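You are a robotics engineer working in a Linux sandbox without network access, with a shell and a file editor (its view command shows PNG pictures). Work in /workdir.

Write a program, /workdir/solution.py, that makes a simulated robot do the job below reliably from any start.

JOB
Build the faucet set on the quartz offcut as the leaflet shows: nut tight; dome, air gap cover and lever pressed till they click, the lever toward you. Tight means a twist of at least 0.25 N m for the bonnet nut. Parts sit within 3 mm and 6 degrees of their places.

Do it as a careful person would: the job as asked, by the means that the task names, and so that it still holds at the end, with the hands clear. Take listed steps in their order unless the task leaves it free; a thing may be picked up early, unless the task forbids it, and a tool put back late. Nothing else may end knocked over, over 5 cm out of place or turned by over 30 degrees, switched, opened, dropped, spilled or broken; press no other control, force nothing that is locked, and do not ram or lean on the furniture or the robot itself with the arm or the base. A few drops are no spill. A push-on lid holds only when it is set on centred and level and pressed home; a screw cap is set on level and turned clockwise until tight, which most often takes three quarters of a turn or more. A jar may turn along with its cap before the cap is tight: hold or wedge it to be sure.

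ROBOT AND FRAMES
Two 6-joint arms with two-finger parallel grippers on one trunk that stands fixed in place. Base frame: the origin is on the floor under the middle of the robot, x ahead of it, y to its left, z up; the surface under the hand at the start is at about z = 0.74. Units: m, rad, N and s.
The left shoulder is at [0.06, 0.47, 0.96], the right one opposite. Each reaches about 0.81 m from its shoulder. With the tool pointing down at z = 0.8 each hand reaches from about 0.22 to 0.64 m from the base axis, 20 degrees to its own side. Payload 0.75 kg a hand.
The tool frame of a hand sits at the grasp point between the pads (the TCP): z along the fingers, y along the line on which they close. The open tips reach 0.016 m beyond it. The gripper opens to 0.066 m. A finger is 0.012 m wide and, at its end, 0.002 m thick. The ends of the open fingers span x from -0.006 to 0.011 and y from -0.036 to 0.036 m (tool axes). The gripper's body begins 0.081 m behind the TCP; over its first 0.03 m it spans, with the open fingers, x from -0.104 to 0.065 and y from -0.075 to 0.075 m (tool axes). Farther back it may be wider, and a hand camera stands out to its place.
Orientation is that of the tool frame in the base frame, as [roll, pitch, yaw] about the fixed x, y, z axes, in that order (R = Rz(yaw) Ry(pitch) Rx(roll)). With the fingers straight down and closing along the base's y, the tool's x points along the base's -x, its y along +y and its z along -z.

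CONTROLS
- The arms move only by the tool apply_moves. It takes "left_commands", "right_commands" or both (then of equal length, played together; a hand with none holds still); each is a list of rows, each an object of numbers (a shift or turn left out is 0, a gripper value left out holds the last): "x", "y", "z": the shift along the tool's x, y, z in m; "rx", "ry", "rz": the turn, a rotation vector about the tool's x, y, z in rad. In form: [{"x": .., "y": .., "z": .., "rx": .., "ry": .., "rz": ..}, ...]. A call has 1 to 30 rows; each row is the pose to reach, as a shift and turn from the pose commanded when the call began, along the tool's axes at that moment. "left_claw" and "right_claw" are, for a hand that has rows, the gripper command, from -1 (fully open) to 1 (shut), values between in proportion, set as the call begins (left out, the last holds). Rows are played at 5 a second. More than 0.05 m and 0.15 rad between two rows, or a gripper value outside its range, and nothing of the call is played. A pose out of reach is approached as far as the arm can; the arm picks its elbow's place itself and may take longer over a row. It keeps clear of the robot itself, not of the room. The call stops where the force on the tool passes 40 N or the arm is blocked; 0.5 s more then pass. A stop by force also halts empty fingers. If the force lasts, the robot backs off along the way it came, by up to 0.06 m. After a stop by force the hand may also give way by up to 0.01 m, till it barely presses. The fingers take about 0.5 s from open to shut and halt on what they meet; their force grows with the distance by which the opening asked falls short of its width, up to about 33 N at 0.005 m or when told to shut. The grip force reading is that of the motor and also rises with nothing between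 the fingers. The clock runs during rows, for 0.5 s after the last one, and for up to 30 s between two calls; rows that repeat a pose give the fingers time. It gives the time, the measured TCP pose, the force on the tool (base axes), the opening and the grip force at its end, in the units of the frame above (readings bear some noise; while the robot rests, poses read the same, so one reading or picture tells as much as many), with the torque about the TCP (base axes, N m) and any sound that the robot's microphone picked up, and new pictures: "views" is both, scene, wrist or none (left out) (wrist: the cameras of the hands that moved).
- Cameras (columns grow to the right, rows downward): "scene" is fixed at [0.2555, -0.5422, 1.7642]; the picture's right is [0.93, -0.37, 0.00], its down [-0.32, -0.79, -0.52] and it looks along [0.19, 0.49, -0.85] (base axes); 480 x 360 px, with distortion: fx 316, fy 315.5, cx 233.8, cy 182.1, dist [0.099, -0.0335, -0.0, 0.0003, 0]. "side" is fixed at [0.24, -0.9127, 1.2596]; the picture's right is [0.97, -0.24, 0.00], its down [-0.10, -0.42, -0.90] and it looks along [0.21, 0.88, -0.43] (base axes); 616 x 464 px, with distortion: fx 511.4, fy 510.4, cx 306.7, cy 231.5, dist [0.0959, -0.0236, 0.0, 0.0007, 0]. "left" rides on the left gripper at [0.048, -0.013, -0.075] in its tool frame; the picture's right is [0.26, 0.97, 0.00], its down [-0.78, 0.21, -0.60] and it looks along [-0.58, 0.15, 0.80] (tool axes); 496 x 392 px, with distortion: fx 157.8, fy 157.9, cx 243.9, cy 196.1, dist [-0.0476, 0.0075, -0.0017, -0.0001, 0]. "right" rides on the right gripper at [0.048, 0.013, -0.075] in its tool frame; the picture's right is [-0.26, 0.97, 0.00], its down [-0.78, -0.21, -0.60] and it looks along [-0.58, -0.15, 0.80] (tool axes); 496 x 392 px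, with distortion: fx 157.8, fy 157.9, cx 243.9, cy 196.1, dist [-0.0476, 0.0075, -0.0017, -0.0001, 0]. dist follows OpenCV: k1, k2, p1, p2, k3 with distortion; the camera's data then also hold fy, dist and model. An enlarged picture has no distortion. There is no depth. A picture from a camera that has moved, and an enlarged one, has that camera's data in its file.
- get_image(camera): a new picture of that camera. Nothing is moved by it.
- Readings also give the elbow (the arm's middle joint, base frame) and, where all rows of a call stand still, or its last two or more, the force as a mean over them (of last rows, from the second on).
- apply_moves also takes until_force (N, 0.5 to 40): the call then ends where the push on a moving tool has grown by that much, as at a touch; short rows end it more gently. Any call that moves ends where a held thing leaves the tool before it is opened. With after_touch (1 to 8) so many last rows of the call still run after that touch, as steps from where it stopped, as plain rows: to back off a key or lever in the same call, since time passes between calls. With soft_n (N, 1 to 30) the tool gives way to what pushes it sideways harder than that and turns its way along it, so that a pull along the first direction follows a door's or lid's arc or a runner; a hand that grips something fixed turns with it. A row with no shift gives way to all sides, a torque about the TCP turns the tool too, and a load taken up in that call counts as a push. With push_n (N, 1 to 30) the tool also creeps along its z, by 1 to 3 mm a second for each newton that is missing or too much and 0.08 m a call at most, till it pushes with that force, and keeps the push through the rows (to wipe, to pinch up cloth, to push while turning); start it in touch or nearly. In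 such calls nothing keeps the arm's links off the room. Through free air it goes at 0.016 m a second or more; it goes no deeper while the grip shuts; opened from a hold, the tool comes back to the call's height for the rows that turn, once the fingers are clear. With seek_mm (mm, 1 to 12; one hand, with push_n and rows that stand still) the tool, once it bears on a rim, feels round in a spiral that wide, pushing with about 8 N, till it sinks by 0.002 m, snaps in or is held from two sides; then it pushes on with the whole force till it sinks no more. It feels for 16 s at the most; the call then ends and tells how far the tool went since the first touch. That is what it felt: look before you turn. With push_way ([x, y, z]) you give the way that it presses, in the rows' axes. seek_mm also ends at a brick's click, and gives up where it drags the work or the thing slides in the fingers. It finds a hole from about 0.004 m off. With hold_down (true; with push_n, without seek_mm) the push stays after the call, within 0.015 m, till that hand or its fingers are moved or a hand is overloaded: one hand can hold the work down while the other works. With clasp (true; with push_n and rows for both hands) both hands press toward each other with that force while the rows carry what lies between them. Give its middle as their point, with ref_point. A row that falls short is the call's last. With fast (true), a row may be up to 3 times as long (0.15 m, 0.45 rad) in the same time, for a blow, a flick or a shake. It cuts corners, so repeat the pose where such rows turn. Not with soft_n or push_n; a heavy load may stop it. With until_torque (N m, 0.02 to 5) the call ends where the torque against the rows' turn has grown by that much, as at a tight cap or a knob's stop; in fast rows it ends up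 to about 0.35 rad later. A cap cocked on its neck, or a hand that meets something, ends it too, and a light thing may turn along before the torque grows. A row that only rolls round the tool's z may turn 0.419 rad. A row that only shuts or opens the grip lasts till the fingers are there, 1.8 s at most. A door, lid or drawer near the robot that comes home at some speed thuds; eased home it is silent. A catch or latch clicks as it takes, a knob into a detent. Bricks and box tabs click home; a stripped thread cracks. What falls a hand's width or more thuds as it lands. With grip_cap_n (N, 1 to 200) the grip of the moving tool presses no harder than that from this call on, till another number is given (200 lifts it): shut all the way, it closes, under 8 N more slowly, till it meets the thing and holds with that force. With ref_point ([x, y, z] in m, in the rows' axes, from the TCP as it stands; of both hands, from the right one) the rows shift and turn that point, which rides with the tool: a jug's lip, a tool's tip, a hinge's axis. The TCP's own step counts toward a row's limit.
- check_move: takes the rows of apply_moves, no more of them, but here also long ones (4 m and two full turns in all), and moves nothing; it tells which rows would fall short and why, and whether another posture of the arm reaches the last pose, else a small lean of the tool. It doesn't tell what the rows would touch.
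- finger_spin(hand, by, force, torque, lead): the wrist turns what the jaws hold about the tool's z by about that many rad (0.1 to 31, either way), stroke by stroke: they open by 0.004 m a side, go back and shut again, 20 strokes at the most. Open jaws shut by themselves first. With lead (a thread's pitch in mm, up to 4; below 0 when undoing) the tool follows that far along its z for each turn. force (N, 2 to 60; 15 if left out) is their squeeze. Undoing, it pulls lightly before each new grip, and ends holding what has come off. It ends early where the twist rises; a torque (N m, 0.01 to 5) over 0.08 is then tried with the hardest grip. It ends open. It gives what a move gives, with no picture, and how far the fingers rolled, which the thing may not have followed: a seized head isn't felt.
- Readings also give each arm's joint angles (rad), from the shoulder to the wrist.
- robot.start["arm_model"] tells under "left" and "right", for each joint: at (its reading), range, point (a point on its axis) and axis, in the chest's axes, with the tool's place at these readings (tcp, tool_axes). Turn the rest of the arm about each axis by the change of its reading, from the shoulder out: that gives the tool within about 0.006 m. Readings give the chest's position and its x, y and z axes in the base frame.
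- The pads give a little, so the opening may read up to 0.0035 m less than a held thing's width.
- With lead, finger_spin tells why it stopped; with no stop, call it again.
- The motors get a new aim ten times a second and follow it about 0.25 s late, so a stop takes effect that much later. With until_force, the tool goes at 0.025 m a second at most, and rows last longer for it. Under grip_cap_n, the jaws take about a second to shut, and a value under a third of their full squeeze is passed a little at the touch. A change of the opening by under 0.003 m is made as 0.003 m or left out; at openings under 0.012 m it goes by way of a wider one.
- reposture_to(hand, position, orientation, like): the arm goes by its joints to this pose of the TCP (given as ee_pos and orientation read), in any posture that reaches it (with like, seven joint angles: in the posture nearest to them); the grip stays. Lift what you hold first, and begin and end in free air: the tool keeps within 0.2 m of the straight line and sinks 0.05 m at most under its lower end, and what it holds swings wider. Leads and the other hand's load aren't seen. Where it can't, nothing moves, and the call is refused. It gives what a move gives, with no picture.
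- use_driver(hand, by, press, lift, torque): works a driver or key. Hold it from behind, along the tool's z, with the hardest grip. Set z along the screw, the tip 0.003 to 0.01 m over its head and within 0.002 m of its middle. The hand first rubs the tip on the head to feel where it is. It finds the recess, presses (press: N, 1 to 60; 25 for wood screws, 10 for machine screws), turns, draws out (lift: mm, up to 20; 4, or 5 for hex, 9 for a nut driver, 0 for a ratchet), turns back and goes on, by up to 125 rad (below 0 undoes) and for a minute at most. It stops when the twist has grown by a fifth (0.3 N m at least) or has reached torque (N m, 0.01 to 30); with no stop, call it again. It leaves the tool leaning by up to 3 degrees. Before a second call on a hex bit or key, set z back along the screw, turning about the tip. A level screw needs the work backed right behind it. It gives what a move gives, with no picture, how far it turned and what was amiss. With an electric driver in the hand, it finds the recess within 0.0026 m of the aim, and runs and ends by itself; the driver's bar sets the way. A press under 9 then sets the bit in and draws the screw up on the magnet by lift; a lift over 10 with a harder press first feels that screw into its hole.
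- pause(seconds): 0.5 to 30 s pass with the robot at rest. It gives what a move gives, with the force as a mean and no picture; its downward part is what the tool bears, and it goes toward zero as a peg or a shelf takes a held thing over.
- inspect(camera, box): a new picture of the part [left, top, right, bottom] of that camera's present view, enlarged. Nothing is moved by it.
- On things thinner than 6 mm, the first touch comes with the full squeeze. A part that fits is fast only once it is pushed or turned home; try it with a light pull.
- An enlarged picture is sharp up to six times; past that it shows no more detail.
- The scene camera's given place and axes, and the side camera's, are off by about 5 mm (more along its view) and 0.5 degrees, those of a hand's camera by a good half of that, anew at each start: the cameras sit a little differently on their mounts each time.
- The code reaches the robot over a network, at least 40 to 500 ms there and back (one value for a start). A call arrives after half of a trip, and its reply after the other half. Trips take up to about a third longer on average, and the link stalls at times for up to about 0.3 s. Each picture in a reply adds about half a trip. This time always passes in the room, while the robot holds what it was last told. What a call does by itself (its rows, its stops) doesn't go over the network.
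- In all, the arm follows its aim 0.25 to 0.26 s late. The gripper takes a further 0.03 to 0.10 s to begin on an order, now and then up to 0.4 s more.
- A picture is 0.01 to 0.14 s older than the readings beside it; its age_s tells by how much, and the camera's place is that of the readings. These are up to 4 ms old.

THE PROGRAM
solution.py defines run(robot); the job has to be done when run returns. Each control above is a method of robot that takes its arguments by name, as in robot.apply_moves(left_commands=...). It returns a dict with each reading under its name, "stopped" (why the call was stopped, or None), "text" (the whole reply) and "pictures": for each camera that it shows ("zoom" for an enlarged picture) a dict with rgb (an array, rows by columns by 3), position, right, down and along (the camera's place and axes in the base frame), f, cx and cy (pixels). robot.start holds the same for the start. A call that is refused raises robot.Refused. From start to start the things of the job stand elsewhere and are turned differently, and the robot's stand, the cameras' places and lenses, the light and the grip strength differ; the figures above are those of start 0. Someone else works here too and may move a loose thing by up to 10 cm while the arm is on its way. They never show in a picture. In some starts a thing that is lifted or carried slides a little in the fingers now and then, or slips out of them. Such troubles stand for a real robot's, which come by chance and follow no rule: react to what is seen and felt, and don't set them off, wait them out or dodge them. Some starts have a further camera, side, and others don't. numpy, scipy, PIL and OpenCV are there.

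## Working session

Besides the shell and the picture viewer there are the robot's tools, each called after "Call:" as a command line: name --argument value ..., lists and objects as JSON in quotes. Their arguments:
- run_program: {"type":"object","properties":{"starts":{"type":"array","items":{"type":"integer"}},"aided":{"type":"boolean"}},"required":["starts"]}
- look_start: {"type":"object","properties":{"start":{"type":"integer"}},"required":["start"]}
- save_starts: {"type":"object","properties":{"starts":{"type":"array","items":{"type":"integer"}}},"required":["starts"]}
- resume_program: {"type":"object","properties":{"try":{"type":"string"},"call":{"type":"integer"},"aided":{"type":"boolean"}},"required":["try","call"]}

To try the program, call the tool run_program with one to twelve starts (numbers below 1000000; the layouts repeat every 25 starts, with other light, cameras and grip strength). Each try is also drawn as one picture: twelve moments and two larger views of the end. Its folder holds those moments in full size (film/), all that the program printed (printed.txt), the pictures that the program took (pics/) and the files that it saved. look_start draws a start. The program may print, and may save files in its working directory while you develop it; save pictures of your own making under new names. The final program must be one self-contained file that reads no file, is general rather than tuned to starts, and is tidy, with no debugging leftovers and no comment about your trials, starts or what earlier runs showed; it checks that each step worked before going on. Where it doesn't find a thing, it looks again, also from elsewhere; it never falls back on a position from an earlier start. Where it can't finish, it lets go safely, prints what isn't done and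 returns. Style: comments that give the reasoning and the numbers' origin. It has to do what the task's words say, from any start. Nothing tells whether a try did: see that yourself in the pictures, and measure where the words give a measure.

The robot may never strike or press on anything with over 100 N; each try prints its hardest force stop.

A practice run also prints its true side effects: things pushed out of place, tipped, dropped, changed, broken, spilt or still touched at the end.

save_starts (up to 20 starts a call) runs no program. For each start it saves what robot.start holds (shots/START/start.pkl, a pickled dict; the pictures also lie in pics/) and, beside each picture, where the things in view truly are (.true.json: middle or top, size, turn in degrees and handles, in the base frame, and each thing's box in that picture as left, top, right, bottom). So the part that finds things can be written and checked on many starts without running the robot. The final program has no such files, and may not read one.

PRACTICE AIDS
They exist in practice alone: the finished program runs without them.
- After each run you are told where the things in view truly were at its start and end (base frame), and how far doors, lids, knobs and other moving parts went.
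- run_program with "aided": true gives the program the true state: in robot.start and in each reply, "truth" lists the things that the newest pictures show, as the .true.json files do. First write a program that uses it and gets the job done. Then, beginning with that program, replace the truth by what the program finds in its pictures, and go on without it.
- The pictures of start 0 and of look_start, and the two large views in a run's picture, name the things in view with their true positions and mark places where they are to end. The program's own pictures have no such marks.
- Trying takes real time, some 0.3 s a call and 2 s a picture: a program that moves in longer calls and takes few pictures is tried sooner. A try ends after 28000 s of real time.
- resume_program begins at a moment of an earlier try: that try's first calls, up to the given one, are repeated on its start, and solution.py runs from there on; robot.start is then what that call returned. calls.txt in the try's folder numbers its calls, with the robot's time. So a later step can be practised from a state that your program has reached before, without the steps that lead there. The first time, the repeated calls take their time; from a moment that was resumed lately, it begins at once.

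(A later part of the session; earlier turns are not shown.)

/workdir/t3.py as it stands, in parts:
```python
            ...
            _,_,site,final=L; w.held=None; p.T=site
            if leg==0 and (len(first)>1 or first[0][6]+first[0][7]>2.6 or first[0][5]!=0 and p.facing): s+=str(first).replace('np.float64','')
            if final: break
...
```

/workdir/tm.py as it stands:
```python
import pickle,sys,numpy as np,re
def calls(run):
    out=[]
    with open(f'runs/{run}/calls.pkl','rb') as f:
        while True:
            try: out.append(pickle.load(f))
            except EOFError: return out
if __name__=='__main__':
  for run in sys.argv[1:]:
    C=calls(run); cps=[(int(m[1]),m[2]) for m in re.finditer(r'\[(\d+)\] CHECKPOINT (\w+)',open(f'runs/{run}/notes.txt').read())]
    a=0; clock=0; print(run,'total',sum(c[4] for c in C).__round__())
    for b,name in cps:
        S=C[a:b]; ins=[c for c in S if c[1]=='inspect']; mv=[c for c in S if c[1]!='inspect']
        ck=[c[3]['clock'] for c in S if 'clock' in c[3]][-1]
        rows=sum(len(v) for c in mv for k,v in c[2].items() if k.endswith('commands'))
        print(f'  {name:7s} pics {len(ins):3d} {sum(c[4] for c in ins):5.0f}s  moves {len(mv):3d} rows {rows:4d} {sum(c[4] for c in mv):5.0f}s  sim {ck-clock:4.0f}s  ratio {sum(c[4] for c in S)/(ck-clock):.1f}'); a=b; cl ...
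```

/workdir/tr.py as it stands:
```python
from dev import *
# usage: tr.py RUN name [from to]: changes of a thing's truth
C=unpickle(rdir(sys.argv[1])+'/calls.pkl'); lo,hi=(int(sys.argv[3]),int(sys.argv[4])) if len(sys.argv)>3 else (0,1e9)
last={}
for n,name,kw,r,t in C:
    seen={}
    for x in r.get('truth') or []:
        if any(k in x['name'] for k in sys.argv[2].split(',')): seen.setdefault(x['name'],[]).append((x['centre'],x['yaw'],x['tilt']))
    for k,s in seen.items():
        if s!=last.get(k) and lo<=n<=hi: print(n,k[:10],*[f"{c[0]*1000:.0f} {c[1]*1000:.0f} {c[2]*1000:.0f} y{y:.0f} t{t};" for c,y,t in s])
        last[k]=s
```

```bash
cd /workdir; python tm.py 015_start131 | head -5; sed 's/np.float64//g' runs/019_start150/notes.txt | awk -F'[][]' '$2>=311 && $2<=644' | grep -vE "seat nut|mounted nut" | cut -c1-175 | sed -E 's/F=.*nut=/nut=/' | head -120
```

```text
015_start131 total 842
  ready   pics  32    39s  moves  37 rows  439   186s  sim  139s  ratio 1.6
  done0   pics  26    28s  moves  78 rows  549   318s  sim  207s  ratio 1.7
[311] #117 held nut ev=26.04 off=[-0.2  1.4 -0.6 -4.2 17.5  5.3] w=52.00
[311]    plan legs=[(right  38 38 [0.00 0.00] -119 0.00 0.20)]
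[313] #118 held nut ev=17.56 off=[  0.4  -0.1   0.    2.7 -13.9   6.1] w=51.70
[317] #120 held nut ev=16.37 off=[ 0.1  0.  -0.  -1.8 -0.8 -1.3] w=51.70
[320] settled off=[-0.5 -0.6 -1.1 -1.8  4.6 -1.6]
[321] down z=86.00 off=[-1.1 -0.7 -0.5 -3.  -0.   5.6] F=[-6.5 -7.1  1.6]
[322] down z=82.00 off=[-0.7 -0.2 -3.5 -8.2  4.7  6.5] F=[-10.4 -10.8  -0.8]
[323] down z=78.00 off=[-0.3 -0.7 -1.4 -6.5  0.8  1.8] F=[12.2 11.9 -1.4]
[324] #122 held nut ev=12.74 off=[ 1.4 -0.1 -1.1  2.3 -1.9 -1.5] w=50.80
[325] down z=72.00 off=[-0.6  0.5  1.4  6.3 -5.   5.9] F=[-0.8 -0.1  3.3]
[326] press N=4.00 z=96.90 F=[ 0.   0.1 -0.6] w=51.00
[333] sweep arm=right turn=-96.77 tilt=44.00
[335] #128 sight nut ev=17.61 like=1.39 off=[-0.4 -0.9  0.3 11.7  2.  43.2]
[337] #129 sight nut ev=18.27 like=1.09 off=[ 0.1 -0.1  0.3 -5.4 14.7 -2.3]
[344] at grasp off=[ 0.4  0.3  1.1  3.8  2.4 -3.2]
[348] gripped width=52.70 wanted=52.70 force=5.20
[351] stroke z=73.24 end=-96.77 M=0.19 off=[-0.4 -0.9 -4.  -3.   9.6 -4.1]
[355] gripped width=52.40 wanted=52.70 force=9.80
[358] stroke z=72.87 end=-96.77 M=0.19 off=[-0.5 -1.  -1.3 -1.9  8.7 -6.8]
[363] gripped width=51.90 wanted=52.70 force=8.70
[366] stroke z=72.54 end=-96.77 M=0.27 off=[-0.7 -0.8 -1.8  0.8  7.3 -2.2]
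[371] gripped width=52.00 wanted=52.70 force=9.60
[374] stroke z=72.16 end=-96.77 M=0.19 off=[-1.6 -0.8 -2.8 -0.5  8.3  2.6]
[378] gripped width=52.00 wanted=52.70 force=9.40
[381] stroke z=71.74 end=-96.77 M=0.21 off=[-0.5 -1.  -0.3  0.1  4.5 -2.2]
[385] gripped width=52.00 wanted=52.70 force=8.30
[388] stroke z=71.33 end=-96.77 M=0.20 off=[-0.2 -0.8 -0.8  1.3  1.3 -0.6]
[393] gripped width=52.00 wanted=52.70 force=8.60
[396] stroke z=70.97 end=-96.77 M=0.19 off=[-0.9 -1.2 -1.9  2.3  6.3 -8. ]
[400] gripped width=52.40 wanted=52.70 force=8.90
[403] stroke z=70.55 end=-96.77 M=0.26 off=[-0.7 -0.8 -2.3 -1.3  8.5  1.3]
[407] gripped width=52.40 wanted=52.70 force=9.80
[410] stroke z=70.22 end=-96.77 M=0.17 off=[-1.1 -0.6 -1.6 -1.3  4.7 -7.9]
[416] gripped width=52.40 wanted=52.70 force=9.50
[419] stroke z=69.88 end=-96.77 M=0.24 off=[-1.9 -0.6 -3.2 -3.2 11.8 -2.1]
[423] gripped width=52.40 wanted=52.70 force=9.30
[426] stroke z=69.60 end=-96.77 M=0.20 off=[-0.7 -0.7 -0.8  1.7  4.1 -0.5]
[430] gripped width=52.40 wanted=52.70 force=9.30
[433] stroke z=69.30 end=-96.77 M=0.18 off=[-0.7 -0.8 -1.3 -4.7  5.  -6.8]
[437] gripped width=52.40 wanted=52.70 force=10.00
[440] stroke z=68.86 end=-96.77 M=0.21 off=[-1.6 -0.6 -0.8 -0.1  1.3  0.9]
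[445] gripped width=52.40 wanted=52.70 force=9.60
[448] stroke z=68.57 end=-96.77 M=0.19 off=[-1.6 -0.7 -1.3 -0.9  4.3 -0.7]
[452] gripped width=52.40 wanted=52.70 force=9.30
[455] stroke z=68.23 end=-96.77 M=0.24 off=[-0.8 -0.9 -1.9 -1.   9.4 -1.7]
[460] gripped width=52.20 wanted=52.70 force=9.10
[463] stroke z=67.71 end=-96.77 M=0.26 off=[-2.2 -0.8 -5.  -4.1  9.8 -3.9]
[467] gripped width=52.40 wanted=52.70 force=10.40
[470] stroke z=67.51 end=-96.77 M=0.37 off=[-1.8 -1.1 -3.9 -5.2  9.7  4.2]
[477] gripped width=51.70 wanted=52.70 force=9.20
[480] stroke z=67.28 end=-96.77 M=0.33 off=[-2.7 -0.5 -4.  -5.6 11.1  0. ]
[486] gripped width=52.40 wanted=52.70 force=33.00
[487] twist yaw=140.69 nut=[([524. -16. 887.] 169.00 0)] slab=[([524. -16. 817.] -90.00 0)]
[488] twist yaw=139.72 nut=[([524. -16. 887.] 169.00 0)] slab=[([524. -16. 817.] -90.00 0)]
[489] twist yaw=138.94 nut=[([524. -16. 887.] 169.00 0)] slab=[([524. -16. 817.] -90.00 0)]
[490] twist yaw=138.14 nut=[([524. -16. 887.] 168.00 0)] slab=[([524. -16. 817.] -90.00 0)]
[491] twist yaw=137.20 nut=[([524. -16. 887.] 168.00 0)] slab=[([524. -16. 817.] -90.00 0)]
[492] twist yaw=136.46 nut=[([524. -16. 887.] 168.00 0)] slab=[([524. -16. 817.] -90.00 0)]
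[493] twist yaw=135.58 nut=[([524. -16. 887.] 168.00 0)] slab=[([524. -16. 817.] -90.00 0)]
[494] twist yaw=134.74 nut=[([524. -16. 887.] 168.00 0)] slab=[([524. -16. 817.] -90.00 0)]
[495] twist yaw=133.92 nut=[([524. -16. 887.] 168.00 0)] slab=[([524. -16. 817.] -90.00 0)]
[496] twist yaw=133.12 nut=[([524. -16. 887.] 168.00 0)] slab=[([524. -16. 817.] -90.00 0)]
[497] twist yaw=132.21 nut=[([524. -16. 887.] 168.00 0)] slab=[([524. -16. 817.] -90.00 0)]
[498] twist yaw=131.23 nut=[([524. -16. 887.] 168.00 0)] slab=[([524. -16. 817.] -90.00 0)]
[503] gripped width=51.30 wanted=52.70 force=9.00
[506] stroke z=67.42 end=-96.77 M=0.29 off=[-1.8 -0.9 -4.1 -5.6  8.9 -0.6]
[513] gripped width=52.40 wanted=52.70 force=32.90
[514] twist yaw=140.42 nut=[([524. -16. 887.] 168.00 0)] slab=[([524. -16. 817.] -90.00 0)]
[515] twist yaw=139.63 nut=[([524. -16. 887.] 168.00 0)] slab=[([524. -16. 817.] -90.00 0)]
[516] twist yaw=138.64 nut=[([524. -16. 887.] 168.00 0)] slab=[([524. -16. 817.] -90.00 0)]
[517] twist yaw=137.60 nut=[([524. -16. 887.] 167.00 0)] slab=[([524. -16. 817.] -90.00 0)]
[518] twist yaw=136.60 nut=[([524. -16. 887.] 167.00 0)] slab=[([524. -16. 817.] -90.00 0)]
[519] twist yaw=135.60 nut=[([524. -16. 887.] 167.00 0)] slab=[([524. -16. 817.] -90.00 0)]
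[520] twist yaw=134.51 nut=[([524. -16. 887.] 167.00 0)] slab=[([524. -16. 817.] -90.00 0)]
[521] twist yaw=133.22 nut=[([524. -16. 887.] 167.00 0)] slab=[([524. -16. 817.] -90.00 0)]
[522] twist yaw=131.96 nut=[([524. -16. 887.] 167.00 0)] slab=[([524. -16. 817.] -90.00 0)]
[523] twist yaw=130.85 nut=[([524. -16. 887.] 167.00 0)] slab=[([524. -16. 817.] -90.00 0)]
[524] twist yaw=129.72 nut=[([524. -16. 887.] 167.00 0)] slab=[([524. -16. 817.] -90.00 0)]
[525] twist yaw=129.18 nut=[([524. -16. 887.] 167.00 0)] slab=[([524. -16. 817.] -90.00 0)]
[530] gripped width=51.30 wanted=52.70 force=8.30
[533] stroke z=67.38 end=-96.77 M=0.41 off=[ -1.9  -0.7  -3.8 -10.   12.3   2.8]
[540] gripped width=52.40 wanted=52.70 force=32.80
[541] twist yaw=140.94 nut=[([524. -16. 887.] 167.00 0)] slab=[([524. -16. 817.] -90.00 0)]
[542] twist yaw=139.89 nut=[([524. -16. 887.] 167.00 0)] slab=[([524. -16. 817.] -90.00 0)]
[543] twist yaw=139.06 nut=[([524. -16. 887.] 167.00 0)] slab=[([524. -16. 817.] -90.00 0)]
[544] twist yaw=138.03 nut=[([524. -16. 887.] 166.00 0)] slab=[([524. -16. 817.] -90.00 0)]
[545] twist yaw=137.02 nut=[([524. -16. 887.] 166.00 0)] slab=[([524. -16. 817.] -90.00 0)]
[546] twist yaw=136.02 nut=[([524. -16. 887.] 166.00 0)] slab=[([524. -16. 817.] -90.00 0)]
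[547] twist yaw=134.95 nut=[([524. -16. 887.] 166.00 0)] slab=[([524. -16. 817.] -90.00 0)]
[548] twist yaw=133.74 nut=[([524. -16. 887.] 166.00 0)] slab=[([524. -16. 817.] -90.00 0)]
[549] twist yaw=132.26 nut=[([524. -16. 887.] 166.00 0)] slab=[([524. -16. 817.] -90.00 0)]
[550] twist yaw=131.05 nut=[([524. -16. 887.] 166.00 0)] slab=[([524. -16. 817.] -90.00 0)]
[551] twist yaw=129.86 nut=[([524. -16. 887.] 166.00 0)] slab=[([524. -16. 817.] -90.00 0)]
[552] twist yaw=128.63 nut=[([524. -16. 887.] 166.00 0)] slab=[([524. -16. 817.] -90.00 0)]
[556] gripped width=51.20 wanted=52.70 force=9.70
[559] stroke z=67.42 end=-96.77 M=0.41 off=[-2.5 -0.8 -3.7 -8.9 10.3  0.4]
[565] gripped width=52.20 wanted=52.70 force=33.30
[566] twist yaw=141.20 nut=[([524. -16. 887.] 166.00 0)] slab=[([524. -16. 817.] -90.00 0)]
[567] twist yaw=140.63 nut=[([524. -16. 887.] 166.00 0)] slab=[([524. -16. 817.] -90.00 0)]
[568] twist yaw=139.91 nut=[([524. -16. 887.] 166.00 0)] slab=[([524. -16. 817.] -90.00 0)]
[569] twist yaw=139.16 nut=[([524. -16. 887.] 165.00 0)] slab=[([524. -16. 817.] -90.00 0)]
[570] twist yaw=138.09 nut=[([524. -16. 887.] 165.00 0)] slab=[([524. -16. 817.] -90.00 0)]
[571] twist yaw=137.15 nut=[([524. -16. 887.] 165.00 0)] slab=[([524. -16. 817.] -90.00 0)]
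[572] twist yaw=136.35 nut=[([524. -16. 887.] 165.00 0)] slab=[([524. -16. 817.] -90.00 0)]
[573] twist yaw=135.36 nut=[([524. -16. 887.] 165.00 0)] slab=[([524. -16. 817.] -90.00 0)]
[574] twist yaw=134.27 nut=[([524. -16. 887.] 165.00 0)] slab=[([524. -16. 817.] -90.00 0)]
[575] twist yaw=132.99 nut=[([524. -16. 887.] 165.00 0)] slab=[([524. -16. 817.] -90.00 0)]
[576] twist yaw=131.65 nut=[([524. -16. 887.] 165.00 0)] slab=[([524. -16. 817.] -90.00 0)]
[577] twist yaw=130.45 nut=[([524. -16. 887.] 165.00 0)] slab=[([524. -16. 817.] -90.00 0)]
[584] gripped width=51.20 wanted=52.70 force=5.70
[587] stroke z=67.43 end=-96.77 M=0.47 off=[ -2.2  -0.9  -4.5 -10.1  12.3   1. ]
[592] gripped width=51.20 wanted=52.70 force=8.60
[595] stroke z=67.26 end=-96.77 M=0.40 off=[-2.9 -0.5 -3.2 -8.6 12.1  5. ]
[603] gripped width=52.20 wanted=52.70 force=32.90
[604] twist yaw=140.56 nut=[([524. -16. 887.] 164.00 0)] slab=[([524. -16. 817.] -90.00 0)]
[605] twist yaw=140.18 nut=[([524. -16. 887.] 164.00 0)] slab=[([524. -16. 817.] -90.00 0)]
[606] twist yaw=139.63 nut=[([524. -16. 887.] 164.00 0)] slab=[([524. -16. 817.] -90.00 0)]
[607] twist yaw=139.25 nut=[([524. -16. 887.] 164.00 0)] slab=[([524. -16. 817.] -90.00 0)]
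[608] twist yaw=138.44 nut=[([524. -16. 887.] 164.00 0)] slab=[([524. -16. 817.] -90.00 0)]
[609] twist yaw=137.38 nut=[([524. -16. 887.] 164.00 0)] slab=[([524. -16. 817.] -90.00 0)]
```

```bash
cd /workdir; for r in 150 151 154 163; do echo == $r;  sed 's/np.float64//g' runs/019_start$r/notes.txt | grep -E "twist|stroke" | tail -n $([ $r = 150 ] && echo 22 || echo 16) | sed -E 's/at=.*nut=\[\(\[[^]]*\]/nut/; s/slab=.*\]\s*(-?[0-9.]+) 0\)\]/slab \1/' | cut -c1-150; n=$(grep "CHECKPOINT done4" runs/019_start$r/notes.txt | sed -E 's/\[([0-9]+)\].*/\1/'); timeout 100 python tr.py 019_start$r nut $((n+22)) $((n+40)) | tail -4; done
```

```text
== 150
[576] twist yaw=131.65 F=[ 2.7  2.5 -0.2] M=[-18. -53.  34.] nut 165.00 0)] slab -90.00
[577] twist yaw=130.45 F=[3.7 3.6 0.2] M=[-31. -30.  39.] nut 165.00 0)] slab -90.00
[587] stroke z=67.43 end=-96.77 M=0.47 off=[ -2.2  -0.9  -4.5 -10.1  12.3   1. ]
[595] stroke z=67.26 end=-96.77 M=0.40 off=[-2.9 -0.5 -3.2 -8.6 12.1  5. ]
[604] twist yaw=140.56 F=[7.3 8.1 0.1] M=[-77. -55.  42.] nut 164.00 0)] slab -90.00
[605] twist yaw=140.18 F=[ 8.1  8.1 -0.8] M=[-59. -42.  61.] nut 164.00 0)] slab -90.00
[606] twist yaw=139.63 F=[ 7.7  8.8 -1.5] M=[-65. -39.  58.] nut 164.00 0)] slab -90.00
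[607] twist yaw=139.25 F=[ 8.8  7.6 -1.1] M=[-59. -40.  64.] nut 164.00 0)] slab -90.00
[608] twist yaw=138.44 F=[9.1 8.4 0.7] M=[-62. -31.  46.] nut 164.00 0)] slab -90.00
[609] twist yaw=137.38 F=[ 1.   2.4 -2.4] M=[-24. -51.  43.] nut 164.00 0)] slab -90.00
[610] twist yaw=136.64 F=[ 8.6  8.2 -0.2] M=[-57. -36.  44.] nut 164.00 0)] slab -90.00
[611] twist yaw=135.76 F=[ 7.8  8.2 -0.5] M=[-64. -37.  41.] nut 164.00 0)] slab -90.00
[612] twist yaw=134.94 F=[ 9.2  7.9 -2.5] M=[-45. -31.  50.] nut 164.00 0)] slab -90.00
[613] twist yaw=134.27 F=[ 5.9  7.4 -2.2] M=[-79. -62.  40.] nut 164.00 0)] slab -90.00
[614] twist yaw=133.57 F=[ 7.3  6.7 -2.7] M=[-61. -53.  40.] nut 164.00 0)] slab -90.00
[615] twist yaw=132.53 F=[ 8.1  7.6 -1. ] M=[-44. -31.  43.] nut 164.00 0)] slab -90.00
[623] stroke z=67.25 end=-96.77 M=0.45 off=[-2.1 -0.6 -4.  -5.3 11.9  3.4]
[632] twist yaw=140.99 F=[ 6.7  6.2 -0.3] M=[-52. -29.  61.] nut 163.00 0)] slab -90.00
[633] twist yaw=140.43 F=[7.  8.2 1.1] M=[-66. -32.  59.] nut 163.00 0)] slab -90.00
[634] twist yaw=140.07 F=[7.1 7.4 0.4] M=[-67. -37.  61.] nut 163.00 0)] slab -90.00
[635] twist yaw=139.62 F=[8.  7.4 0.4] M=[-62. -37.  65.] nut 163.00 0)] slab -90.00
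[636] twist yaw=139.14 F=[7.7 8.  0. ] M=[-60. -36.  63.] nut 163.00 0)] slab -90.00
321 bonnet nut 523 -17 904 y-177 t1;
322 bonnet nut 523 -16 897 y-177 t1;
323 bonnet nut 524 -17 896 y-177 t1;
325 bonnet nut 524 -16 893 y-176 t0;
== 151
[501] twist yaw=118.36 F=[1.8 1.8 0.4] M=[-62. -54.  42.] nut -75.00 0)] slab -90.00
[502] twist yaw=117.49 F=[ 1.7  1.3 -0.5] M=[-72. -37.  38.] nut -75.00 0)] slab -90.00
[503] twist yaw=116.87 F=[ 2.7  1.4 -0.2] M=[-73. -40.  44.] nut -75.00 0)] slab -90.00
[504] twist yaw=116.04 F=[ 1.2  1.1 -0.6] M=[-60. -51.  46.] nut -76.00 0)] slab -90.00
[511] stroke z=67.34 end=-120.97 M=0.22 off=[-1.2 -1.  -5.5 -0.4 13.3 -9.6]
[519] twist yaw=124.27 F=[-9.7 -4.7 -0.6] M=[-22. -46.  15.] nut -76.00 0)] slab -90.00
[520] twist yaw=123.12 F=[-1.1 -0.4 -0.3] M=[-41. -56.  26.] nut -76.00 0)] slab -90.00
[521] twist yaw=122.25 F=[ 1.3  1.7 -0.4] M=[-56. -26.  30.] nut -76.00 0)] slab -90.00
[522] twist yaw=121.32 F=[ 1.4  0.8 -0.2] M=[-52. -44.  36.] nut -76.00 0)] slab -90.00
[523] twist yaw=120.62 F=[1.7 0.8 0.5] M=[-60. -51.  33.] nut -76.00 0)] slab -90.00
[524] twist yaw=120.04 F=[-2.1 -0.5 -0.3] M=[-81. -79.  35.] nut -76.00 0)] slab -90.00
[525] twist yaw=119.41 F=[7.3 5.2 0.6] M=[-73. -28.  43.] nut -76.00 0)] slab -90.00
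[526] twist yaw=118.70 F=[1.8 1.  0.3] M=[-70. -51.  38.] nut -76.00 0)] slab -90.00
[527] twist yaw=118.18 F=[1.5 1.9 0.2] M=[-72. -56.  39.] nut -76.00 0)] slab -90.00
[528] twist yaw=117.72 F=[ 2.7  2.4 -0.3] M=[-67. -56.  56.] nut -77.00 0)] slab -90.00
[529] twist yaw=117.31 F=[0.1 0.4 0.1] M=[-64. -66.  46.] nut -77.00 0)] slab -90.00
360 bonnet nut 574 -116 901 y-59 t0;
361 bonnet nut 575 -117 899 y-60 t0;
362 bonnet nut 576 -115 897 y-59 t1;
364 bonnet nut 575 -115 893 y-60 t0;
== 154
[435] stroke z=70.89 end=-96.77 M=0.22 off=[-1.8  0.7 -2.6  2.5  6.5 -1. ]
[443] stroke z=70.57 end=-96.77 M=0.21 off=[-1.7  0.3 -3.2  4.8  8.3  3.4]
[453] stroke z=70.11 end=-96.77 M=0.27 off=[-1.6  0.8 -2.9 -0.3  9.8  1.8]
[463] stroke z=69.74 end=-96.77 M=0.20 off=[-0.4  0.2 -0.2 -0.4  1.7  1.1]
[471] stroke z=69.51 end=-96.77 M=0.24 off=[-2.1  0.3 -3.7 -0.2  9.9  3.2]
[481] stroke z=69.16 end=-96.77 M=0.25 off=[-1.3  0.4 -2.4  2.3  6.7  4.7]
[489] stroke z=68.78 end=-96.77 M=0.20 off=[-2.2  0.6 -4.  -0.4  9.1  4.4]
[499] stroke z=68.41 end=-96.77 M=0.23 off=[-1.5  0.2 -2.3  4.   9.5  7.7]
[506] stroke z=67.96 end=-96.77 M=0.22 off=[-0.8  0.7 -2.4  0.5  4.9  1.9]
[515] stroke z=67.60 end=-96.77 M=0.46 off=[-1.9  0.1 -3.9 -5.8  7.6  2.1]
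[523] stroke z=67.31 end=-96.77 M=0.34 off=[-2.3  0.6 -5.3 -6.6 10.9  7.8]
[530] twist yaw=139.37 F=[2.4 2.5 0.5] M=[-48. -52.  59.] nut 159.00 0)] slab -90.00
[531] twist yaw=138.77 F=[ 2.   1.2 -0.1] M=[-54. -52.  57.] nut 158.00 0)] slab -90.00
[532] twist yaw=138.36 F=[1.1 1.7 0.3] M=[-51. -60.  58.] nut 158.00 0)] slab -90.00
[533] twist yaw=137.92 F=[ 1.3  1.6 -0.4] M=[-53. -63.  55.] nut 157.00 0)] slab -90.00
[534] twist yaw=137.44 F=[ 1.1  1.7 -0.8] M=[-54. -59.  62.] nut 157.00 0)] slab -90.00
358 bonnet nut 524 -16 902 y172 t0;
359 bonnet nut 524 -16 900 y173 t0;
360 bonnet nut 524 -15 893 y174 t0;
362 bonnet nut 524 -15 893 y173 t0;
== 163
[479] stroke z=69.86 end=-96.77 M=0.18 off=[-0.1 -0.8 -1.   0.9  7.  -2.8]
[486] stroke z=69.47 end=-96.77 M=0.24 off=[-0.5 -0.8 -2.1 -0.3  7.   0.3]
[494] stroke z=69.18 end=-96.77 M=0.14 off=[-0.6 -0.8 -1.7  1.   4.8 -5.7]
[502] stroke z=68.69 end=-96.77 M=0.21 off=[-1.9 -0.6 -3.9 -0.1  8.1 -1.6]
[510] stroke z=68.32 end=-96.77 M=0.20 off=[-1.2 -0.8 -4.3  1.4 10.1 -6.4]
[517] stroke z=67.96 end=-96.77 M=0.21 off=[-0.2 -1.4 -0.9 -0.8  5.5 -6.1]
[524] stroke z=67.49 end=-96.77 M=0.37 off=[-0.1  0.1 -1.   0.6  2.1  4. ]
[531] stroke z=67.26 end=-96.77 M=0.21 off=[-1.9 -0.7 -3.8  0.  12.4 -2.4]
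[538] twist yaw=134.48 F=[1.4 1.1 0.3] M=[-79. -33.  60.] nut -58.00 0)] slab -90.00
[539] twist yaw=133.97 F=[ 1.6  2.3 -0.1] M=[-78. -46.  57.] nut -58.00 0)] slab -90.00
[540] twist yaw=133.42 F=[0.6 1.6 0.6] M=[-50. -62.  61.] nut -59.00 0)] slab -90.00
[541] twist yaw=132.86 F=[-0.2  1.1 -0.2] M=[-56. -61.  60.] nut -59.00 0)] slab -90.00
[542] twist yaw=132.32 F=[ 1.3  1.3 -0.8] M=[-58. -61.  67.] nut -60.00 0)] slab -90.00
[543] twist yaw=131.79 F=[-0.1  0.3 -0.5] M=[-62. -61.  57.] nut -60.00 0)] slab -90.00
[544] twist yaw=131.32 F=[-0.3  0.  -1.5] M=[-59. -62.  62.] nut -61.00 0)] slab -90.00
[545] twist yaw=130.93 F=[ 0.2  0.1 -0.8] M=[-61. -59.  63.] nut -61.00 0)] slab -90.00
388 bonnet nut 524 -15 906 y-43 t0;
389 bonnet nut 524 -17 899 y-43 t1;
390 bonnet nut 527 -16 900 y-44 t0;
391 bonnet nut 525 -15 893 y-43 t0;
```

```bash
cd /workdir; for r in 150 151; do echo == $r;  sed 's/np.float64//g' runs/019_start$r/notes.txt | grep -E "twist|stroke" | sed -E 's/.*twist.*M=\[.*[ -]([0-9]+)\.\] at=\[ *(-?[0-9.]+) +(-?[0-9.]+) +([0-9.]+) *\].*/\1(\4)/; s/.*stroke.*M=([0-9.]+).*/\n S\1/' | tr '\n' ' ' | sed 's/  S/\nS/g' | tail -n 9; echo; done;  sed 's/np.float64//g' runs/019_start150/notes.txt | awk -F'[][]' '$2>=644 && $2<=781' | cut -c1-175 | grep -v plan
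```

```text
== 150
S0.26 
S0.37 
S0.33 42(91.2) 43(91.) 40(91.2) 41(91.) 35(91.2) 32(91.3) 31(91.4) 25(91.7) 25(92.) 24(92.4) 29(92.4) 24(92.6) 
S0.29 42(93.2) 45(93.3) 43(93.4) 35(93.2) 35(93.3) 38(93.5) 35(93.7) 31(94.) 29(94.6) 39(95.1) 41(95.2) 48(95.4) 
S0.41 41(94.2) 56(94.5) 47(94.6) 49(94.5) 53(94.7) 48(95.) 27(95.3) 42(95.5) 29(96.) 35(95.9) 31(96.3) 28(96.9) 
S0.41 69(92.2) 70(92.2) 54(92.2) 43(92.7) 33(92.7) 46(92.7) 38(92.7) 44(92.8) 40(93.) 38(93.1) 34(93.4) 39(94.1) 
S0.47 
S0.40 42(91.7) 61(91.8) 58(91.9) 64(91.8) 46(91.9) 43(91.7) 44(91.8) 41(91.9) 50(92.1) 40(92.1) 40(92.3) 43(92.7) 
S0.45 61(92.) 59(91.9) 61(92.) 65(92.) 63(92.1) 
== 151
S0.18 
S0.17 
S0.24 
S0.16 
S0.18 
S0.23 
S0.51 
S0.12 23(90.9) 28(91.1) 42(91.3) 32(91.1) 35(91.) 36(91.1) 37(91.1) 41(91.) 42(91.) 38(91.1) 44(91.3) 46(91.3) 
S0.22 15(91.6) 26(91.8) 30(91.7) 36(91.7) 33(91.6) 35(91.5) 43(91.3) 38(91.4) 39(91.4) 56(91.4) 46(91.3) 
[644] #181 seat nut ev=10.96 slab=[-0.4 -0.2  0.1  3.1  1.8 -1.4]
[644] #182 mounted nut ev=27.88 T=[   0.4   -0.    66.9    0.1   -0.4 -119.9]
[644] #183 mounted nut ev=27.88 T=[   0.4   -0.    66.9    0.1   -0.4 -119.9]
[644] CHECKPOINT done5 clock=1206.70 cpu=187.89 MB=320
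[648]    found shape=DOME like=1.27 ev=15.36 next=[0.81] T=[-141.4 -374.1  -48.1    1.   -84.4]
[648] #184 identify missing=[]
[648] #185 identify missing=[]
[650] #186 sight dome ev=13.82 like=1.34 off=[  0.8  -0.8  -0.9  -3.9 -16.3 -12.8]
[652] #187 sight dome ev=18.29 like=1.41 off=[ -0.5   0.2   0.9  -3.8   1.9 -10.6]
[656] at grasp off=[0.1 0.7 0.2 2.5 2.  1.2]
[657] gripped width=49.80 wanted=52.40 force=32.70
[659] #188 held dome ev=15.42 off=[ -1.   -0.5  -0.2   2.9 -13.4  -2.4] w=49.80
[661] #189 held dome ev=10.35 off=[-0.1  0.   0.4 -3.3  0.8  2.9] w=49.60
[661] #190 seat dome ev=15.15 slab=[ 0.1  0.2 -0.9 -0.   1.7  1.1]
[666] #191 held dome ev=9.97 off=[ 0.2 -0.  -0.3  4.3  1.8 -4.3] w=49.60
[666] #192 seat dome ev=11.02 slab=[-0.1  0.1 -1.   2.4  1.   2.6]
[669] settled off=[ 0.7 -0.6  0.1  1.1 -4.5 -1.2]
[670] down z=106.00 off=[-0.6 -1.7  0.5 -1.   4.9 -5.9] F=[0.9 0.2 2.7]
[671] down z=102.00 off=[-0.3 -0.6 -0.3 -3.6 -1.7  2.2] F=[2.6 2.9 4.4]
[672] down z=98.00 off=[-0.7 -0.2 -0.6  0.7 -1.4  0.5] F=[-2.1 -3.9  1. ]
[673] #193 held dome ev=9.72 off=[ 0.1  0.  -0.1 -1.1 -1.5  0.7] w=49.60
[673] #194 seat dome ev=12.21 slab=[-0.2 -0.2 -0.5  0.1  0.3 -0.6]
[674] down z=88.50 off=[ 0.3  0.6  3.7  2.7 -6.4  4.7] F=[6.2 6.8 6.6]
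[675] press N=6.00 z=110.95 F=[8.1 7.8 5.3] w=49.60
[676] press N=12.00 z=111.14 F=[14.3 15.6  7.7] w=49.60
[677] press N=18.00 z=110.71 F=[17.3 17.3 10.5] w=49.50
[678] press N=24.00 z=110.58 F=[15.6 14.5 16.1] w=49.50
[683] #195 seat dome ev=10.36 slab=[-1.2 -0.6 -0.3 -0.1  0.3 -3.7]
[685] #196 seat dome ev=8.52 slab=[-0.6 -0.6  0.4 -3.8  4.3 -1.8]
[685] #197 mounted dome ev=20.68 T=[ 0.4 -0.3 91.9 -0.6  0.5 -0.6]
[685] #198 mounted dome ev=20.68 T=[ 0.4 -0.3 91.9 -0.6  0.5 -0.6]
[687] #199 sight dome ev=14.48 like=1.52 off=[ -0.3   0.3  -0.1   2.3  -1.8 -13.6]
[689] #200 sight dome ev=16.25 like=1.51 off=[ 0.1  0.1  0.3  2.  -1.8 18.6]
[692] at grasp off=[ 0.3 -0.2 -1.4 -0.2 -2.6 -1.9]
[694] press N=8 z=123.65 F=[ 0.2 -0.7  5.9] w=33.00
[695] press N=16 z=123.46 F=[ 8.2  4.7 13.3] w=33.00
[696]    -> stopped=None heard=snap
[696] press N=24 z=121.54 F=[15.1 11.  18.7] w=33.70
[700] #201 seat dome ev=12.23 slab=[-0.1  0.1 -0.4 -0.6  0.7  3. ]
[702] #202 seat dome ev=9.60 slab=[-0.2 -0.2 -0.6 -0.5  1.4  2. ]
[702] #203 mounted dome ev=20.82 T=[ 0.1 -0.2 91.5 -0.8  0.7 -0.8]
[702] #204 mounted dome ev=20.82 T=[ 0.1 -0.2 91.5 -0.8  0.7 -0.8]
[702] CHECKPOINT done6 clock=1298.10 cpu=202.01 MB=320
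[706]    found shape=LEVER like=1.16 ev=22.50 next=[0.84] T=[  85.2 -212.3  -32.6    1.9    0. ]
[706] #205 identify missing=[]
[706] #206 identify missing=[]
[708] #207 sight lever ev=10.87 like=1.30 off=[  1.5   0.8  -0.6  18.8 -62.6 -20.9]
[710] #208 sight lever ev=10.33 like=1.25 off=[  5.7   1.6  -2.7 -38.4 -24.1 -11.2]
[717] at grasp off=[ 0.2 -0.1  0.5 -1.8 -2.1 -2.3]
[718] gripped width=35.90 wanted=39.00 force=33.20
[720] #209 held lever ev=11.39 off=[  0.8  -0.3  -5.   -4.6 -19.7  46.2] w=35.90
[722] #210 held lever ev=10.17 off=[  0.3  -0.1  -0.8  16.7   6.9 -12.3] w=35.90
[722] #211 seat lever ev=7.45 slab=[-0.3 -0.2 -0.3  0.8  2.7 -3.1]
[726] settled off=[-1.5 -0.2  0.3 -3.4  8.9 -2.9]
[727] down z=124.00 off=[ 0.5 -1.6 -0.3 -7.3 -5.6 -3.9] F=[14.  15.4  1. ]
[728] down z=120.00 off=[ 2.1 -0.7  1.8  4.7 -6.4 -3.2] F=[6.7 6.3 4.9]
[729] down z=116.00 off=[  2.4  -0.1   4.7  14.8 -10.7  -1.6] F=[11.6 12.2  9. ]
[730] #212 held lever ev=10.80 off=[ 0.2 -0.2 -0.1 14.4 11.6 -7. ] w=35.90
[730] #213 seat lever ev=7.48 slab=[ 0.2  0.1 -0.4  0.6  1.1 -0.1]
[731] #214 held lever ev=10.51 off=[ 0.1 -0.2 -0.1 13.7 11.4 -6.6] w=35.90
[731] #215 seat lever ev=7.46 slab=[-0.2 -0.1 -0.2  0.4  1.3  0.1]
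[736] wiggled stalls=1 before=120.20 after=121.17
[737] #216 held lever ev=12.72 off=[ -0.2   0.2  -0.2  -8.9 -54.7 -14.7] w=35.70
[737] #217 seat lever ev=5.46 slab=[-0.4  0.1 -0.3 -0.7  0.5 -0.8]
[742] wiggled stalls=2 before=121.19 after=116.31
[743] down z=103.00 off=[  1.   -0.3  11.2   8.3 -17.7  -2.5] F=[ 7.4  8.3 11.7]
[744] #218 held lever ev=12.51 off=[ -0.5  -0.3   0.9  18.6 -23.6   7.8] w=35.70
[744] #219 seat lever ev=8.06 slab=[-0.2 -0.1 -0.6 -2.1  2.3  6.9]
[750] wiggled stalls=3 before=112.99 after=107.15
[751] press N=6.00 z=128.39 F=[-7.5 -8.5 -4.4] w=36.20
[752] press N=12.00 z=128.38 F=[-2.6 -4.   1.4] w=36.00
[753] press N=18.00 z=128.28 F=[19.4 22.2 13.8] w=36.00
[754] press N=24.00 z=125.99 F=[18.4 18.3 18.1] w=36.40
[759] #220 seat lever ev=9.51 slab=[-1.  -0.6 -0.3 -1.7  1.2 -1.1]
[761] #221 seat lever ev=9.86 slab=[ 0.3 -0.4 -0.3  0.4 -0.5 -0.6]
[761] #222 mounted lever ev=16.98 T=[ -0.5   0.3 108.6   1.3   0.8   1.7]
[761] #223 mounted lever ev=16.98 T=[ -0.5   0.3 108.6   1.3   0.8   1.7]
[763] #224 sight lever ev=14.57 like=1.40 off=[  0.4   0.4  -0.9  -9.  -29.9  -7.3]
[765] #225 sight lever ev=16.71 like=1.39 off=[-0.  -0.1  0.1  0.7  1.6 -0.7]
[768] at grasp off=[-0.5 -0.4 -0.9 -3.5 -1.1 -1.5]
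[770] press N=8 z=151.68 F=[3.6 3.1 4.9] w=16.00
[771] press N=16 z=151.72 F=[ 3.7  4.9 12. ] w=16.20
[772] press N=24 z=150.95 F=[13.1 10.6 20.1] w=16.30
[773] press N=30 z=151.03 F=[13.9 11.3 24.8] w=17.00
[774] press N=36 z=150.82 F=[10.2 10.1 28.7] w=17.20
[775]    -> stopped=stopped in row 3 (right hand): the force on the tool passed its limit at 44 N (the readings are from after the stop); the commanded pose is now the measure
[775] press N=50 z=150.84 F=[-6.1 -4.5 -2.1] w=16.00
[779] #226 seat lever ev=8.76 slab=[-0.7  0.3 -0.1 -0.7  2.1 -0.1]
[781] #227 seat lever ev=8.76 slab=[ 0.2 -0.7 -0.1  1.1 -0.4  1.2]
[781] #228 mounted lever ev=17.97 T=[ -0.1   0.3 107.    0.9   0.6  -1.5]
[781] #229 mounted lever ev=17.97 T=[ -0.1   0.3 107.    0.9   0.6  -1.5]
[781] CHECKPOINT done7 clock=1432.50 cpu=216.67 MB=320
```

```bash
cd /workdir; timeout 100 python tr.py 019_start151 cartridge,lever,spout 315 809 | cut -c1-120 | head -70; grep -E "mounted (spout|soap|cartr|lever)|swivel" runs/019_start151/notes.txt | cut -c1-120
```

```text
316 faucet car 576 -116 931 y-91 t0;
318 faucet car 574 -116 920 y-91 t0;
319 faucet car 573 -115 923 y-91 t0;
320 faucet car 574 -113 926 y-91 t1;
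321 faucet car 573 -114 925 y-91 t1;
322 faucet car 572 -115 918 y-91 t1;
323 faucet car 574 -115 914 y-91 t1;
324 faucet car 574 -115 911 y-91 t1;
326 faucet car 573 -115 900 y-91 t1;
327 faucet car 574 -114 896 y-91 t0;
328 faucet car 573 -115 896 y-91 t0;
331 faucet car 573 -116 895 y-91 t0;
360 faucet car 573 -116 896 y-91 t1;
361 faucet car 573 -116 896 y-91 t2;
362 faucet car 574 -115 896 y-91 t1;
364 faucet car 574 -115 895 y-94 t0;
475 swivel spo 491 -114 862 y-91 t2;
476 swivel spo 492 -114 862 y-91 t2;
482 swivel spo 492 -113 862 y-91 t2;
483 swivel spo 492 -113 862 y-92 t2;
492 swivel spo 492 -113 862 y-91 t2;
496 swivel spo 492 -113 862 y-92 t2;
501 swivel spo 492 -112 862 y-92 t2;
526 swivel spo 492 -112 862 y-93 t2;
528 swivel spo 492 -111 862 y-93 t2;
572 faucet lev 630 -318 770 y76 t0;
589 swivel spo 491 -111 862 y-93 t2;
608 faucet lev 630 -315 770 y77 t2;
609 faucet lev 629 -316 797 y77 t2;
611 faucet lev 366 -315 784 y-165 t1;
612 faucet lev 365 -315 784 y-165 t1;
613 faucet lev 370 -315 760 y-165 t0;
614 faucet lev 371 -315 758 y-165 t0;
629 faucet lev 366 -315 784 y-165 t1;
631 faucet lev 530 -117 962 y-89 t3;
632 faucet lev 531 -117 962 y-89 t3;
633 faucet lev 531 -117 958 y-90 t3;
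634 faucet lev 533 -115 959 y-90 t2;
635 faucet lev 530 -117 957 y-90 t3;
636 faucet lev 532 -116 958 y-90 t3;
637 faucet lev 531 -116 953 y-90 t3;
638 faucet lev 532 -115 951 y-90 t2;
639 faucet lev 533 -115 951 y-90 t2;
642 swivel spo 492 -111 862 y-93 t2;
642 faucet lev 533 -115 952 y-90 t3;
643 faucet lev 534 -115 953 y-90 t3;
644 faucet lev 533 -114 952 y-90 t3;
645 faucet lev 535 -115 950 y-90 t2;
647 faucet lev 533 -116 952 y-89 t3;
648 faucet lev 533 -116 953 y-90 t3;
649 faucet lev 533 -114 952 y-92 t3;
650 faucet lev 533 -115 952 y-90 t3;
651 faucet lev 536 -117 948 y-90 t2;
653 faucet lev 535 -117 951 y-90 t2;
654 faucet lev 535 -116 951 y-90 t3;
655 faucet lev 535 -116 950 y-90 t3;
656 swivel spo 491 -112 862 y-93 t2;
656 faucet lev 536 -113 934 y-94 t3;
657 faucet lev 536 -115 933 y-91 t1;
659 faucet lev 537 -115 933 y-91 t1;
660 faucet lev 536 -115 933 y-91 t1;
663 faucet lev 536 -114 932 y-92 t1;
664 faucet car 574 -116 895 y-94 t0;
664 faucet lev 536 -114 933 y-92 t1;
665 faucet lev 536 -113 932 y-93 t2;
678 faucet lev 537 -112 933 y-94 t0;
679 faucet lev 536 -112 931 y-94 t2;
680 faucet lev 536 -113 931 y-94 t3;
683 faucet lev 536 -113 932 y-94 t0;
716 faucet car 573 -116 895 y-94 t0;
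[230] #81 mounted spout ev=11.40 T=[  2.5  -0.6  13.4  -0.2  -0.9 -13.9]
[230] #82 mounted spout ev=11.40 T=[  2.5  -0.6  13.4  -0.2  -0.9 -13.9]
[230] swivel arm=right turn=13.94
[246] #87 mounted spout ev=11.16 T=[ 1.5  0.7 11.5  0.2 -0.8 -0. ]
[246] #88 mounted spout ev=11.16 T=[ 1.5  0.7 11.5  0.2 -0.8 -0. ]
[336] #119 mounted cartridge ev=18.64 T=[-0.2 -0.7 51.   0.3 -0.1  0.5]
[336] #120 mounted cartridge ev=18.64 T=[-0.2 -0.7 51.   0.3 -0.1  0.5]
[670] #216 mounted lever ev=16.42 T=[  0.7  -0.  108.6  -0.1  -1.3  -3. ]
[670] #217 mounted lever ev=16.42 T=[  0.7  -0.  108.6  -0.1  -1.3  -3. ]
[688] #222 mounted lever ev=17.32 T=[  1.1  -0.2 106.5   0.5   0.2  -3.4]
[688] #223 mounted lever ev=17.32 T=[  1.1  -0.2 106.5   0.5   0.2  -3.4]
[784] #254 mounted soap pump ev=6.55 T=[  1.4   0.1 -31.   -0.2  -1.5 113.8]
[784] #255 mounted soap pump ev=6.55 T=[  1.4   0.1 -31.   -0.2  -1.5 113.8]
[784] swivel arm=right turn=-113.83
[801] #260 mounted soap pump ev=5.82 T=[ -0.9   0.5 -33.1  -0.5   1.9  -2.5]
[801] #261 mounted soap pump ev=5.82 T=[ -0.9   0.5 -33.1  -0.5   1.9  -2.5]
[805] #264 mounted spout ev=8.53 T=[ 1.5 -0.7 14.7 -1.3 -2.  -2.3]
[805] #265 mounted spout ev=8.53 T=[ 1.5 -0.7 14.7 -1.3 -2.  -2.3]
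[809] #268 mounted soap pump ev=6.07 T=[ -0.8   0.5 -33.3  -0.4   1.7  -2.5]
[809] #269 mounted soap pump ev=6.07 T=[ -0.8   0.5 -33.3  -0.4   1.7  -2.5]
```

```bash
cd /workdir; for r in 150 154 163; do echo == $r; grep -E "mounted (spout|soap|cartr|lever)|swivel" runs/019_start$r/notes.txt | cut -c1-120 | uniq -f2 ; done; sed 's/np.float64//g' runs/019_start151/notes.txt | awk -F'[][]' '$2>=620 && $2<=688' | cut -c1-175 | grep -vE "plan|seat|identify"
```

```text
== 150
[186] #71 mounted spout ev=14.54 T=[  -0.4   -0.6   13.8   -1.5   -0.2 -135.7]
[186] swivel arm=right turn=96.92
[205] #77 mounted spout ev=11.30 T=[  1.7  -0.4  11.9  -0.7  -0.2 -38.9]
[205] swivel arm=left turn=38.95
[223] #83 mounted spout ev=12.72 T=[ 1.9  0.6 11.9  0.9 -1.2 -0.2]
[297] #111 mounted cartridge ev=19.69 T=[ 0.3 -0.3 51.2  0.4 -0.2  0.4]
[761] #222 mounted lever ev=16.98 T=[ -0.5   0.3 108.6   1.3   0.8   1.7]
[781] #228 mounted lever ev=17.97 T=[ -0.1   0.3 107.    0.9   0.6  -1.5]
[920] #270 mounted soap pump ev=7.75 T=[  1.9  -0.3 -31.7  -0.7  -1.5 117. ]
[920] swivel arm=right turn=-117.04
[938] #276 mounted soap pump ev=6.42 T=[  0.1  -0.6 -31.7  -1.3  -0.3  -6.1]
[938] swivel arm=right turn=6.08
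[953] #282 mounted soap pump ev=6.26 T=[  0.1  -0.8 -32.   -1.2   0.3  -1.4]
[957] #286 mounted spout ev=9.04 T=[ 2.5  0.2 12.8 -0.5 -1.5 -2.6]
[957] swivel arm=left turn=2.56
[973] #292 mounted spout ev=9.30 T=[ 2.2  0.7 12.6  0.7 -1.2 -0.3]
[978] #296 mounted soap pump ev=5.65 T=[  0.4  -0.7 -31.8  -1.1  -0.1  -1.6]
== 154
[186] #69 mounted spout ev=12.62 T=[  -0.2   -1.5   14.2   -1.5   -1.1 -119.1]
[186] swivel arm=right turn=94.30
[201] #75 mounted spout ev=12.09 T=[  1.9  -0.8  13.9  -0.2  -0.9 -25.6]
[201] swivel arm=left turn=25.61
[217] #81 mounted spout ev=12.25 T=[ 2.1  0.6 13.   0.8 -1.2 -0.5]
[334] #123 mounted cartridge ev=18.07 T=[ 0.2 -0.2 51.6  0.2 -0.4 -0.4]
[641] #214 mounted lever ev=15.70 T=[  0.5   0.3 109.   -2.1  -2.6  -0. ]
[659] #220 mounted lever ev=20.62 T=[  0.5  -0.2 107.3  -1.   -0.4   1.5]
[797] #264 mounted soap pump ev=7.86 T=[  0.6   1.2 -32.1   1.3  -1.6 115.5]
[797] swivel arm=right turn=-115.57
[814] #270 mounted soap pump ev=5.82 T=[  0.4  -0.1 -31.7  -1.1  -0.4  -6.6]
[814] swivel arm=right turn=6.64
[829] #276 mounted soap pump ev=5.52 T=[ -0.8  -0.8 -31.5  -1.4   0.3   2.4]
[833] #280 mounted spout ev=9.95 T=[ 2.2 -0.6 12.7  0.1 -1.1 -1.5]
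[837] #284 mounted soap pump ev=6.15 T=[ -0.7  -1.  -31.8  -1.7   0.6   2.5]
== 163
[281] #111 mounted spout ev=12.18 T=[  2.1  -1.2  13.7  -0.1  -1.  -15.9]
[281] swivel arm=left turn=15.85
[299] #117 mounted spout ev=11.36 T=[ 1.6  1.1  9.8  1.1 -0.8  0.8]
[366] #145 mounted cartridge ev=17.92 T=[ 0.3 -0.4 50.7  0.4 -0.2 -1.3]
[624] #230 mounted lever ev=17.85 T=[  0.6  -0.6 108.8  -0.1  -2.1  -0.7]
[642] #236 mounted lever ev=20.97 T=[  0.3  -0.  107.3  -1.1  -0.2   0.6]
[620]    found shape=LEVER like=1.36 ev=22.56 next=[0.92 0.81 0.81] T=[-203.4 -200.7  -49.4    0.9  -74.7]
[622] #201 sight lever ev=8.21 like=1.08 off=[  0.1   0.2   0.  -26.4 -19.7  -3.4]
[624] #202 sight lever ev=8.29 like=1.13 off=[-0.2 -0.1 -0.2 -8.6 -5.8 -4.1]
[627] at grasp off=[-0.3 -0.3 -0.5  2.6  0.4  0.2]
[628] gripped width=37.00 wanted=39.00 force=33.00
[630] #203 held lever ev=9.14 off=[ -2.9  -1.3   3.8   6.6 -20.1  14.3] w=37.00
[632] #204 held lever ev=9.64 off=[ -0.4  -0.2   0.7  -4.3  -0.3 -11.2] w=37.00
[636] settled off=[ 0.   0.2 -0.7 -0.1  2.7 -4.4]
[637] down z=124.00 off=[-0.7  0.1 -0.4 -0.4  3.7 -0.2] F=[12.2  9.6  1.2]
[638] down z=120.00 off=[ 0.2  0.4  2.4  3.7 -7.7 -1. ] F=[2.6 1.  4.8]
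[639] down z=116.00 off=[  1.3   1.3   6.3   8.1 -15.9   2.7] F=[ 7.3  5.1 11.4]
[640] #206 held lever ev=10.44 off=[ 1.6 -0.1 -2.4 16.1  3.1 -6.3] w=37.00
[641] #208 held lever ev=10.16 off=[ 1.3 -0.2 -1.9 18.4  3.2 -6.7] w=37.00
[645] wiggled stalls=1 before=123.22 after=122.85
[646] #210 held lever ev=10.34 off=[ 0.2 -0.2 -0.3  6.5 -7.4  1.9] w=37.00
[651] wiggled stalls=2 before=122.63 after=121.32
[652] #212 held lever ev=10.22 off=[ -0.2   0.2  -0.5  -1.3 -22.1   0.5] w=37.00
[658] wiggled stalls=3 before=120.80 after=107.46
[659] down z=103.00 off=[-1.3 -1.3  4.2 -1.3 -3.3 -5.2] F=[-16.  -11.4   5.9]
[660] press N=6.00 z=132.03 F=[12.1  8.7  9.6] w=37.00
[661] press N=12.00 z=132.03 F=[12.   8.4 12.3] w=37.00
[662] press N=18.00 z=132.03 F=[ 8.5  5.9 13.5] w=37.00
[663] press N=24.00 z=131.43 F=[ 4.1  0.4 15.8] w=36.70
[670] #216 mounted lever ev=16.42 T=[  0.7  -0.  108.6  -0.1  -1.3  -3. ]
[670] #217 mounted lever ev=16.42 T=[  0.7  -0.  108.6  -0.1  -1.3  -3. ]
[672] #218 sight lever ev=15.21 like=1.35 off=[  0.9   0.3  -0.2 -37.9 -18.8 -16.2]
[674] #219 sight lever ev=17.21 like=1.34 off=[-0.7 -0.4 -0.1 -7.7  7.2  6.1]
[677] at grasp off=[-0.   0.1 -1.  -0.9  2.4 -1.3]
[679] press N=8 z=151.44 F=[2.4 0.4 7.5] w=16.20
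[680] press N=16 z=151.64 F=[14.4  6.6 15.6] w=16.20
[681] press N=24 z=150.93 F=[10.6  6.6 19.9] w=16.50
[682]    -> stopped=None heard=snap
[682] press N=30 z=151.02 F=[17.3  9.7 24. ] w=16.50
[688] #222 mounted lever ev=17.32 T=[  1.1  -0.2 106.5   0.5   0.2  -3.4]
[688] #223 mounted lever ev=17.32 T=[  1.1  -0.2 106.5   0.5   0.2  -3.4]
[688] CHECKPOINT done7 clock=1493.10 cpu=229.81 MB=323
```

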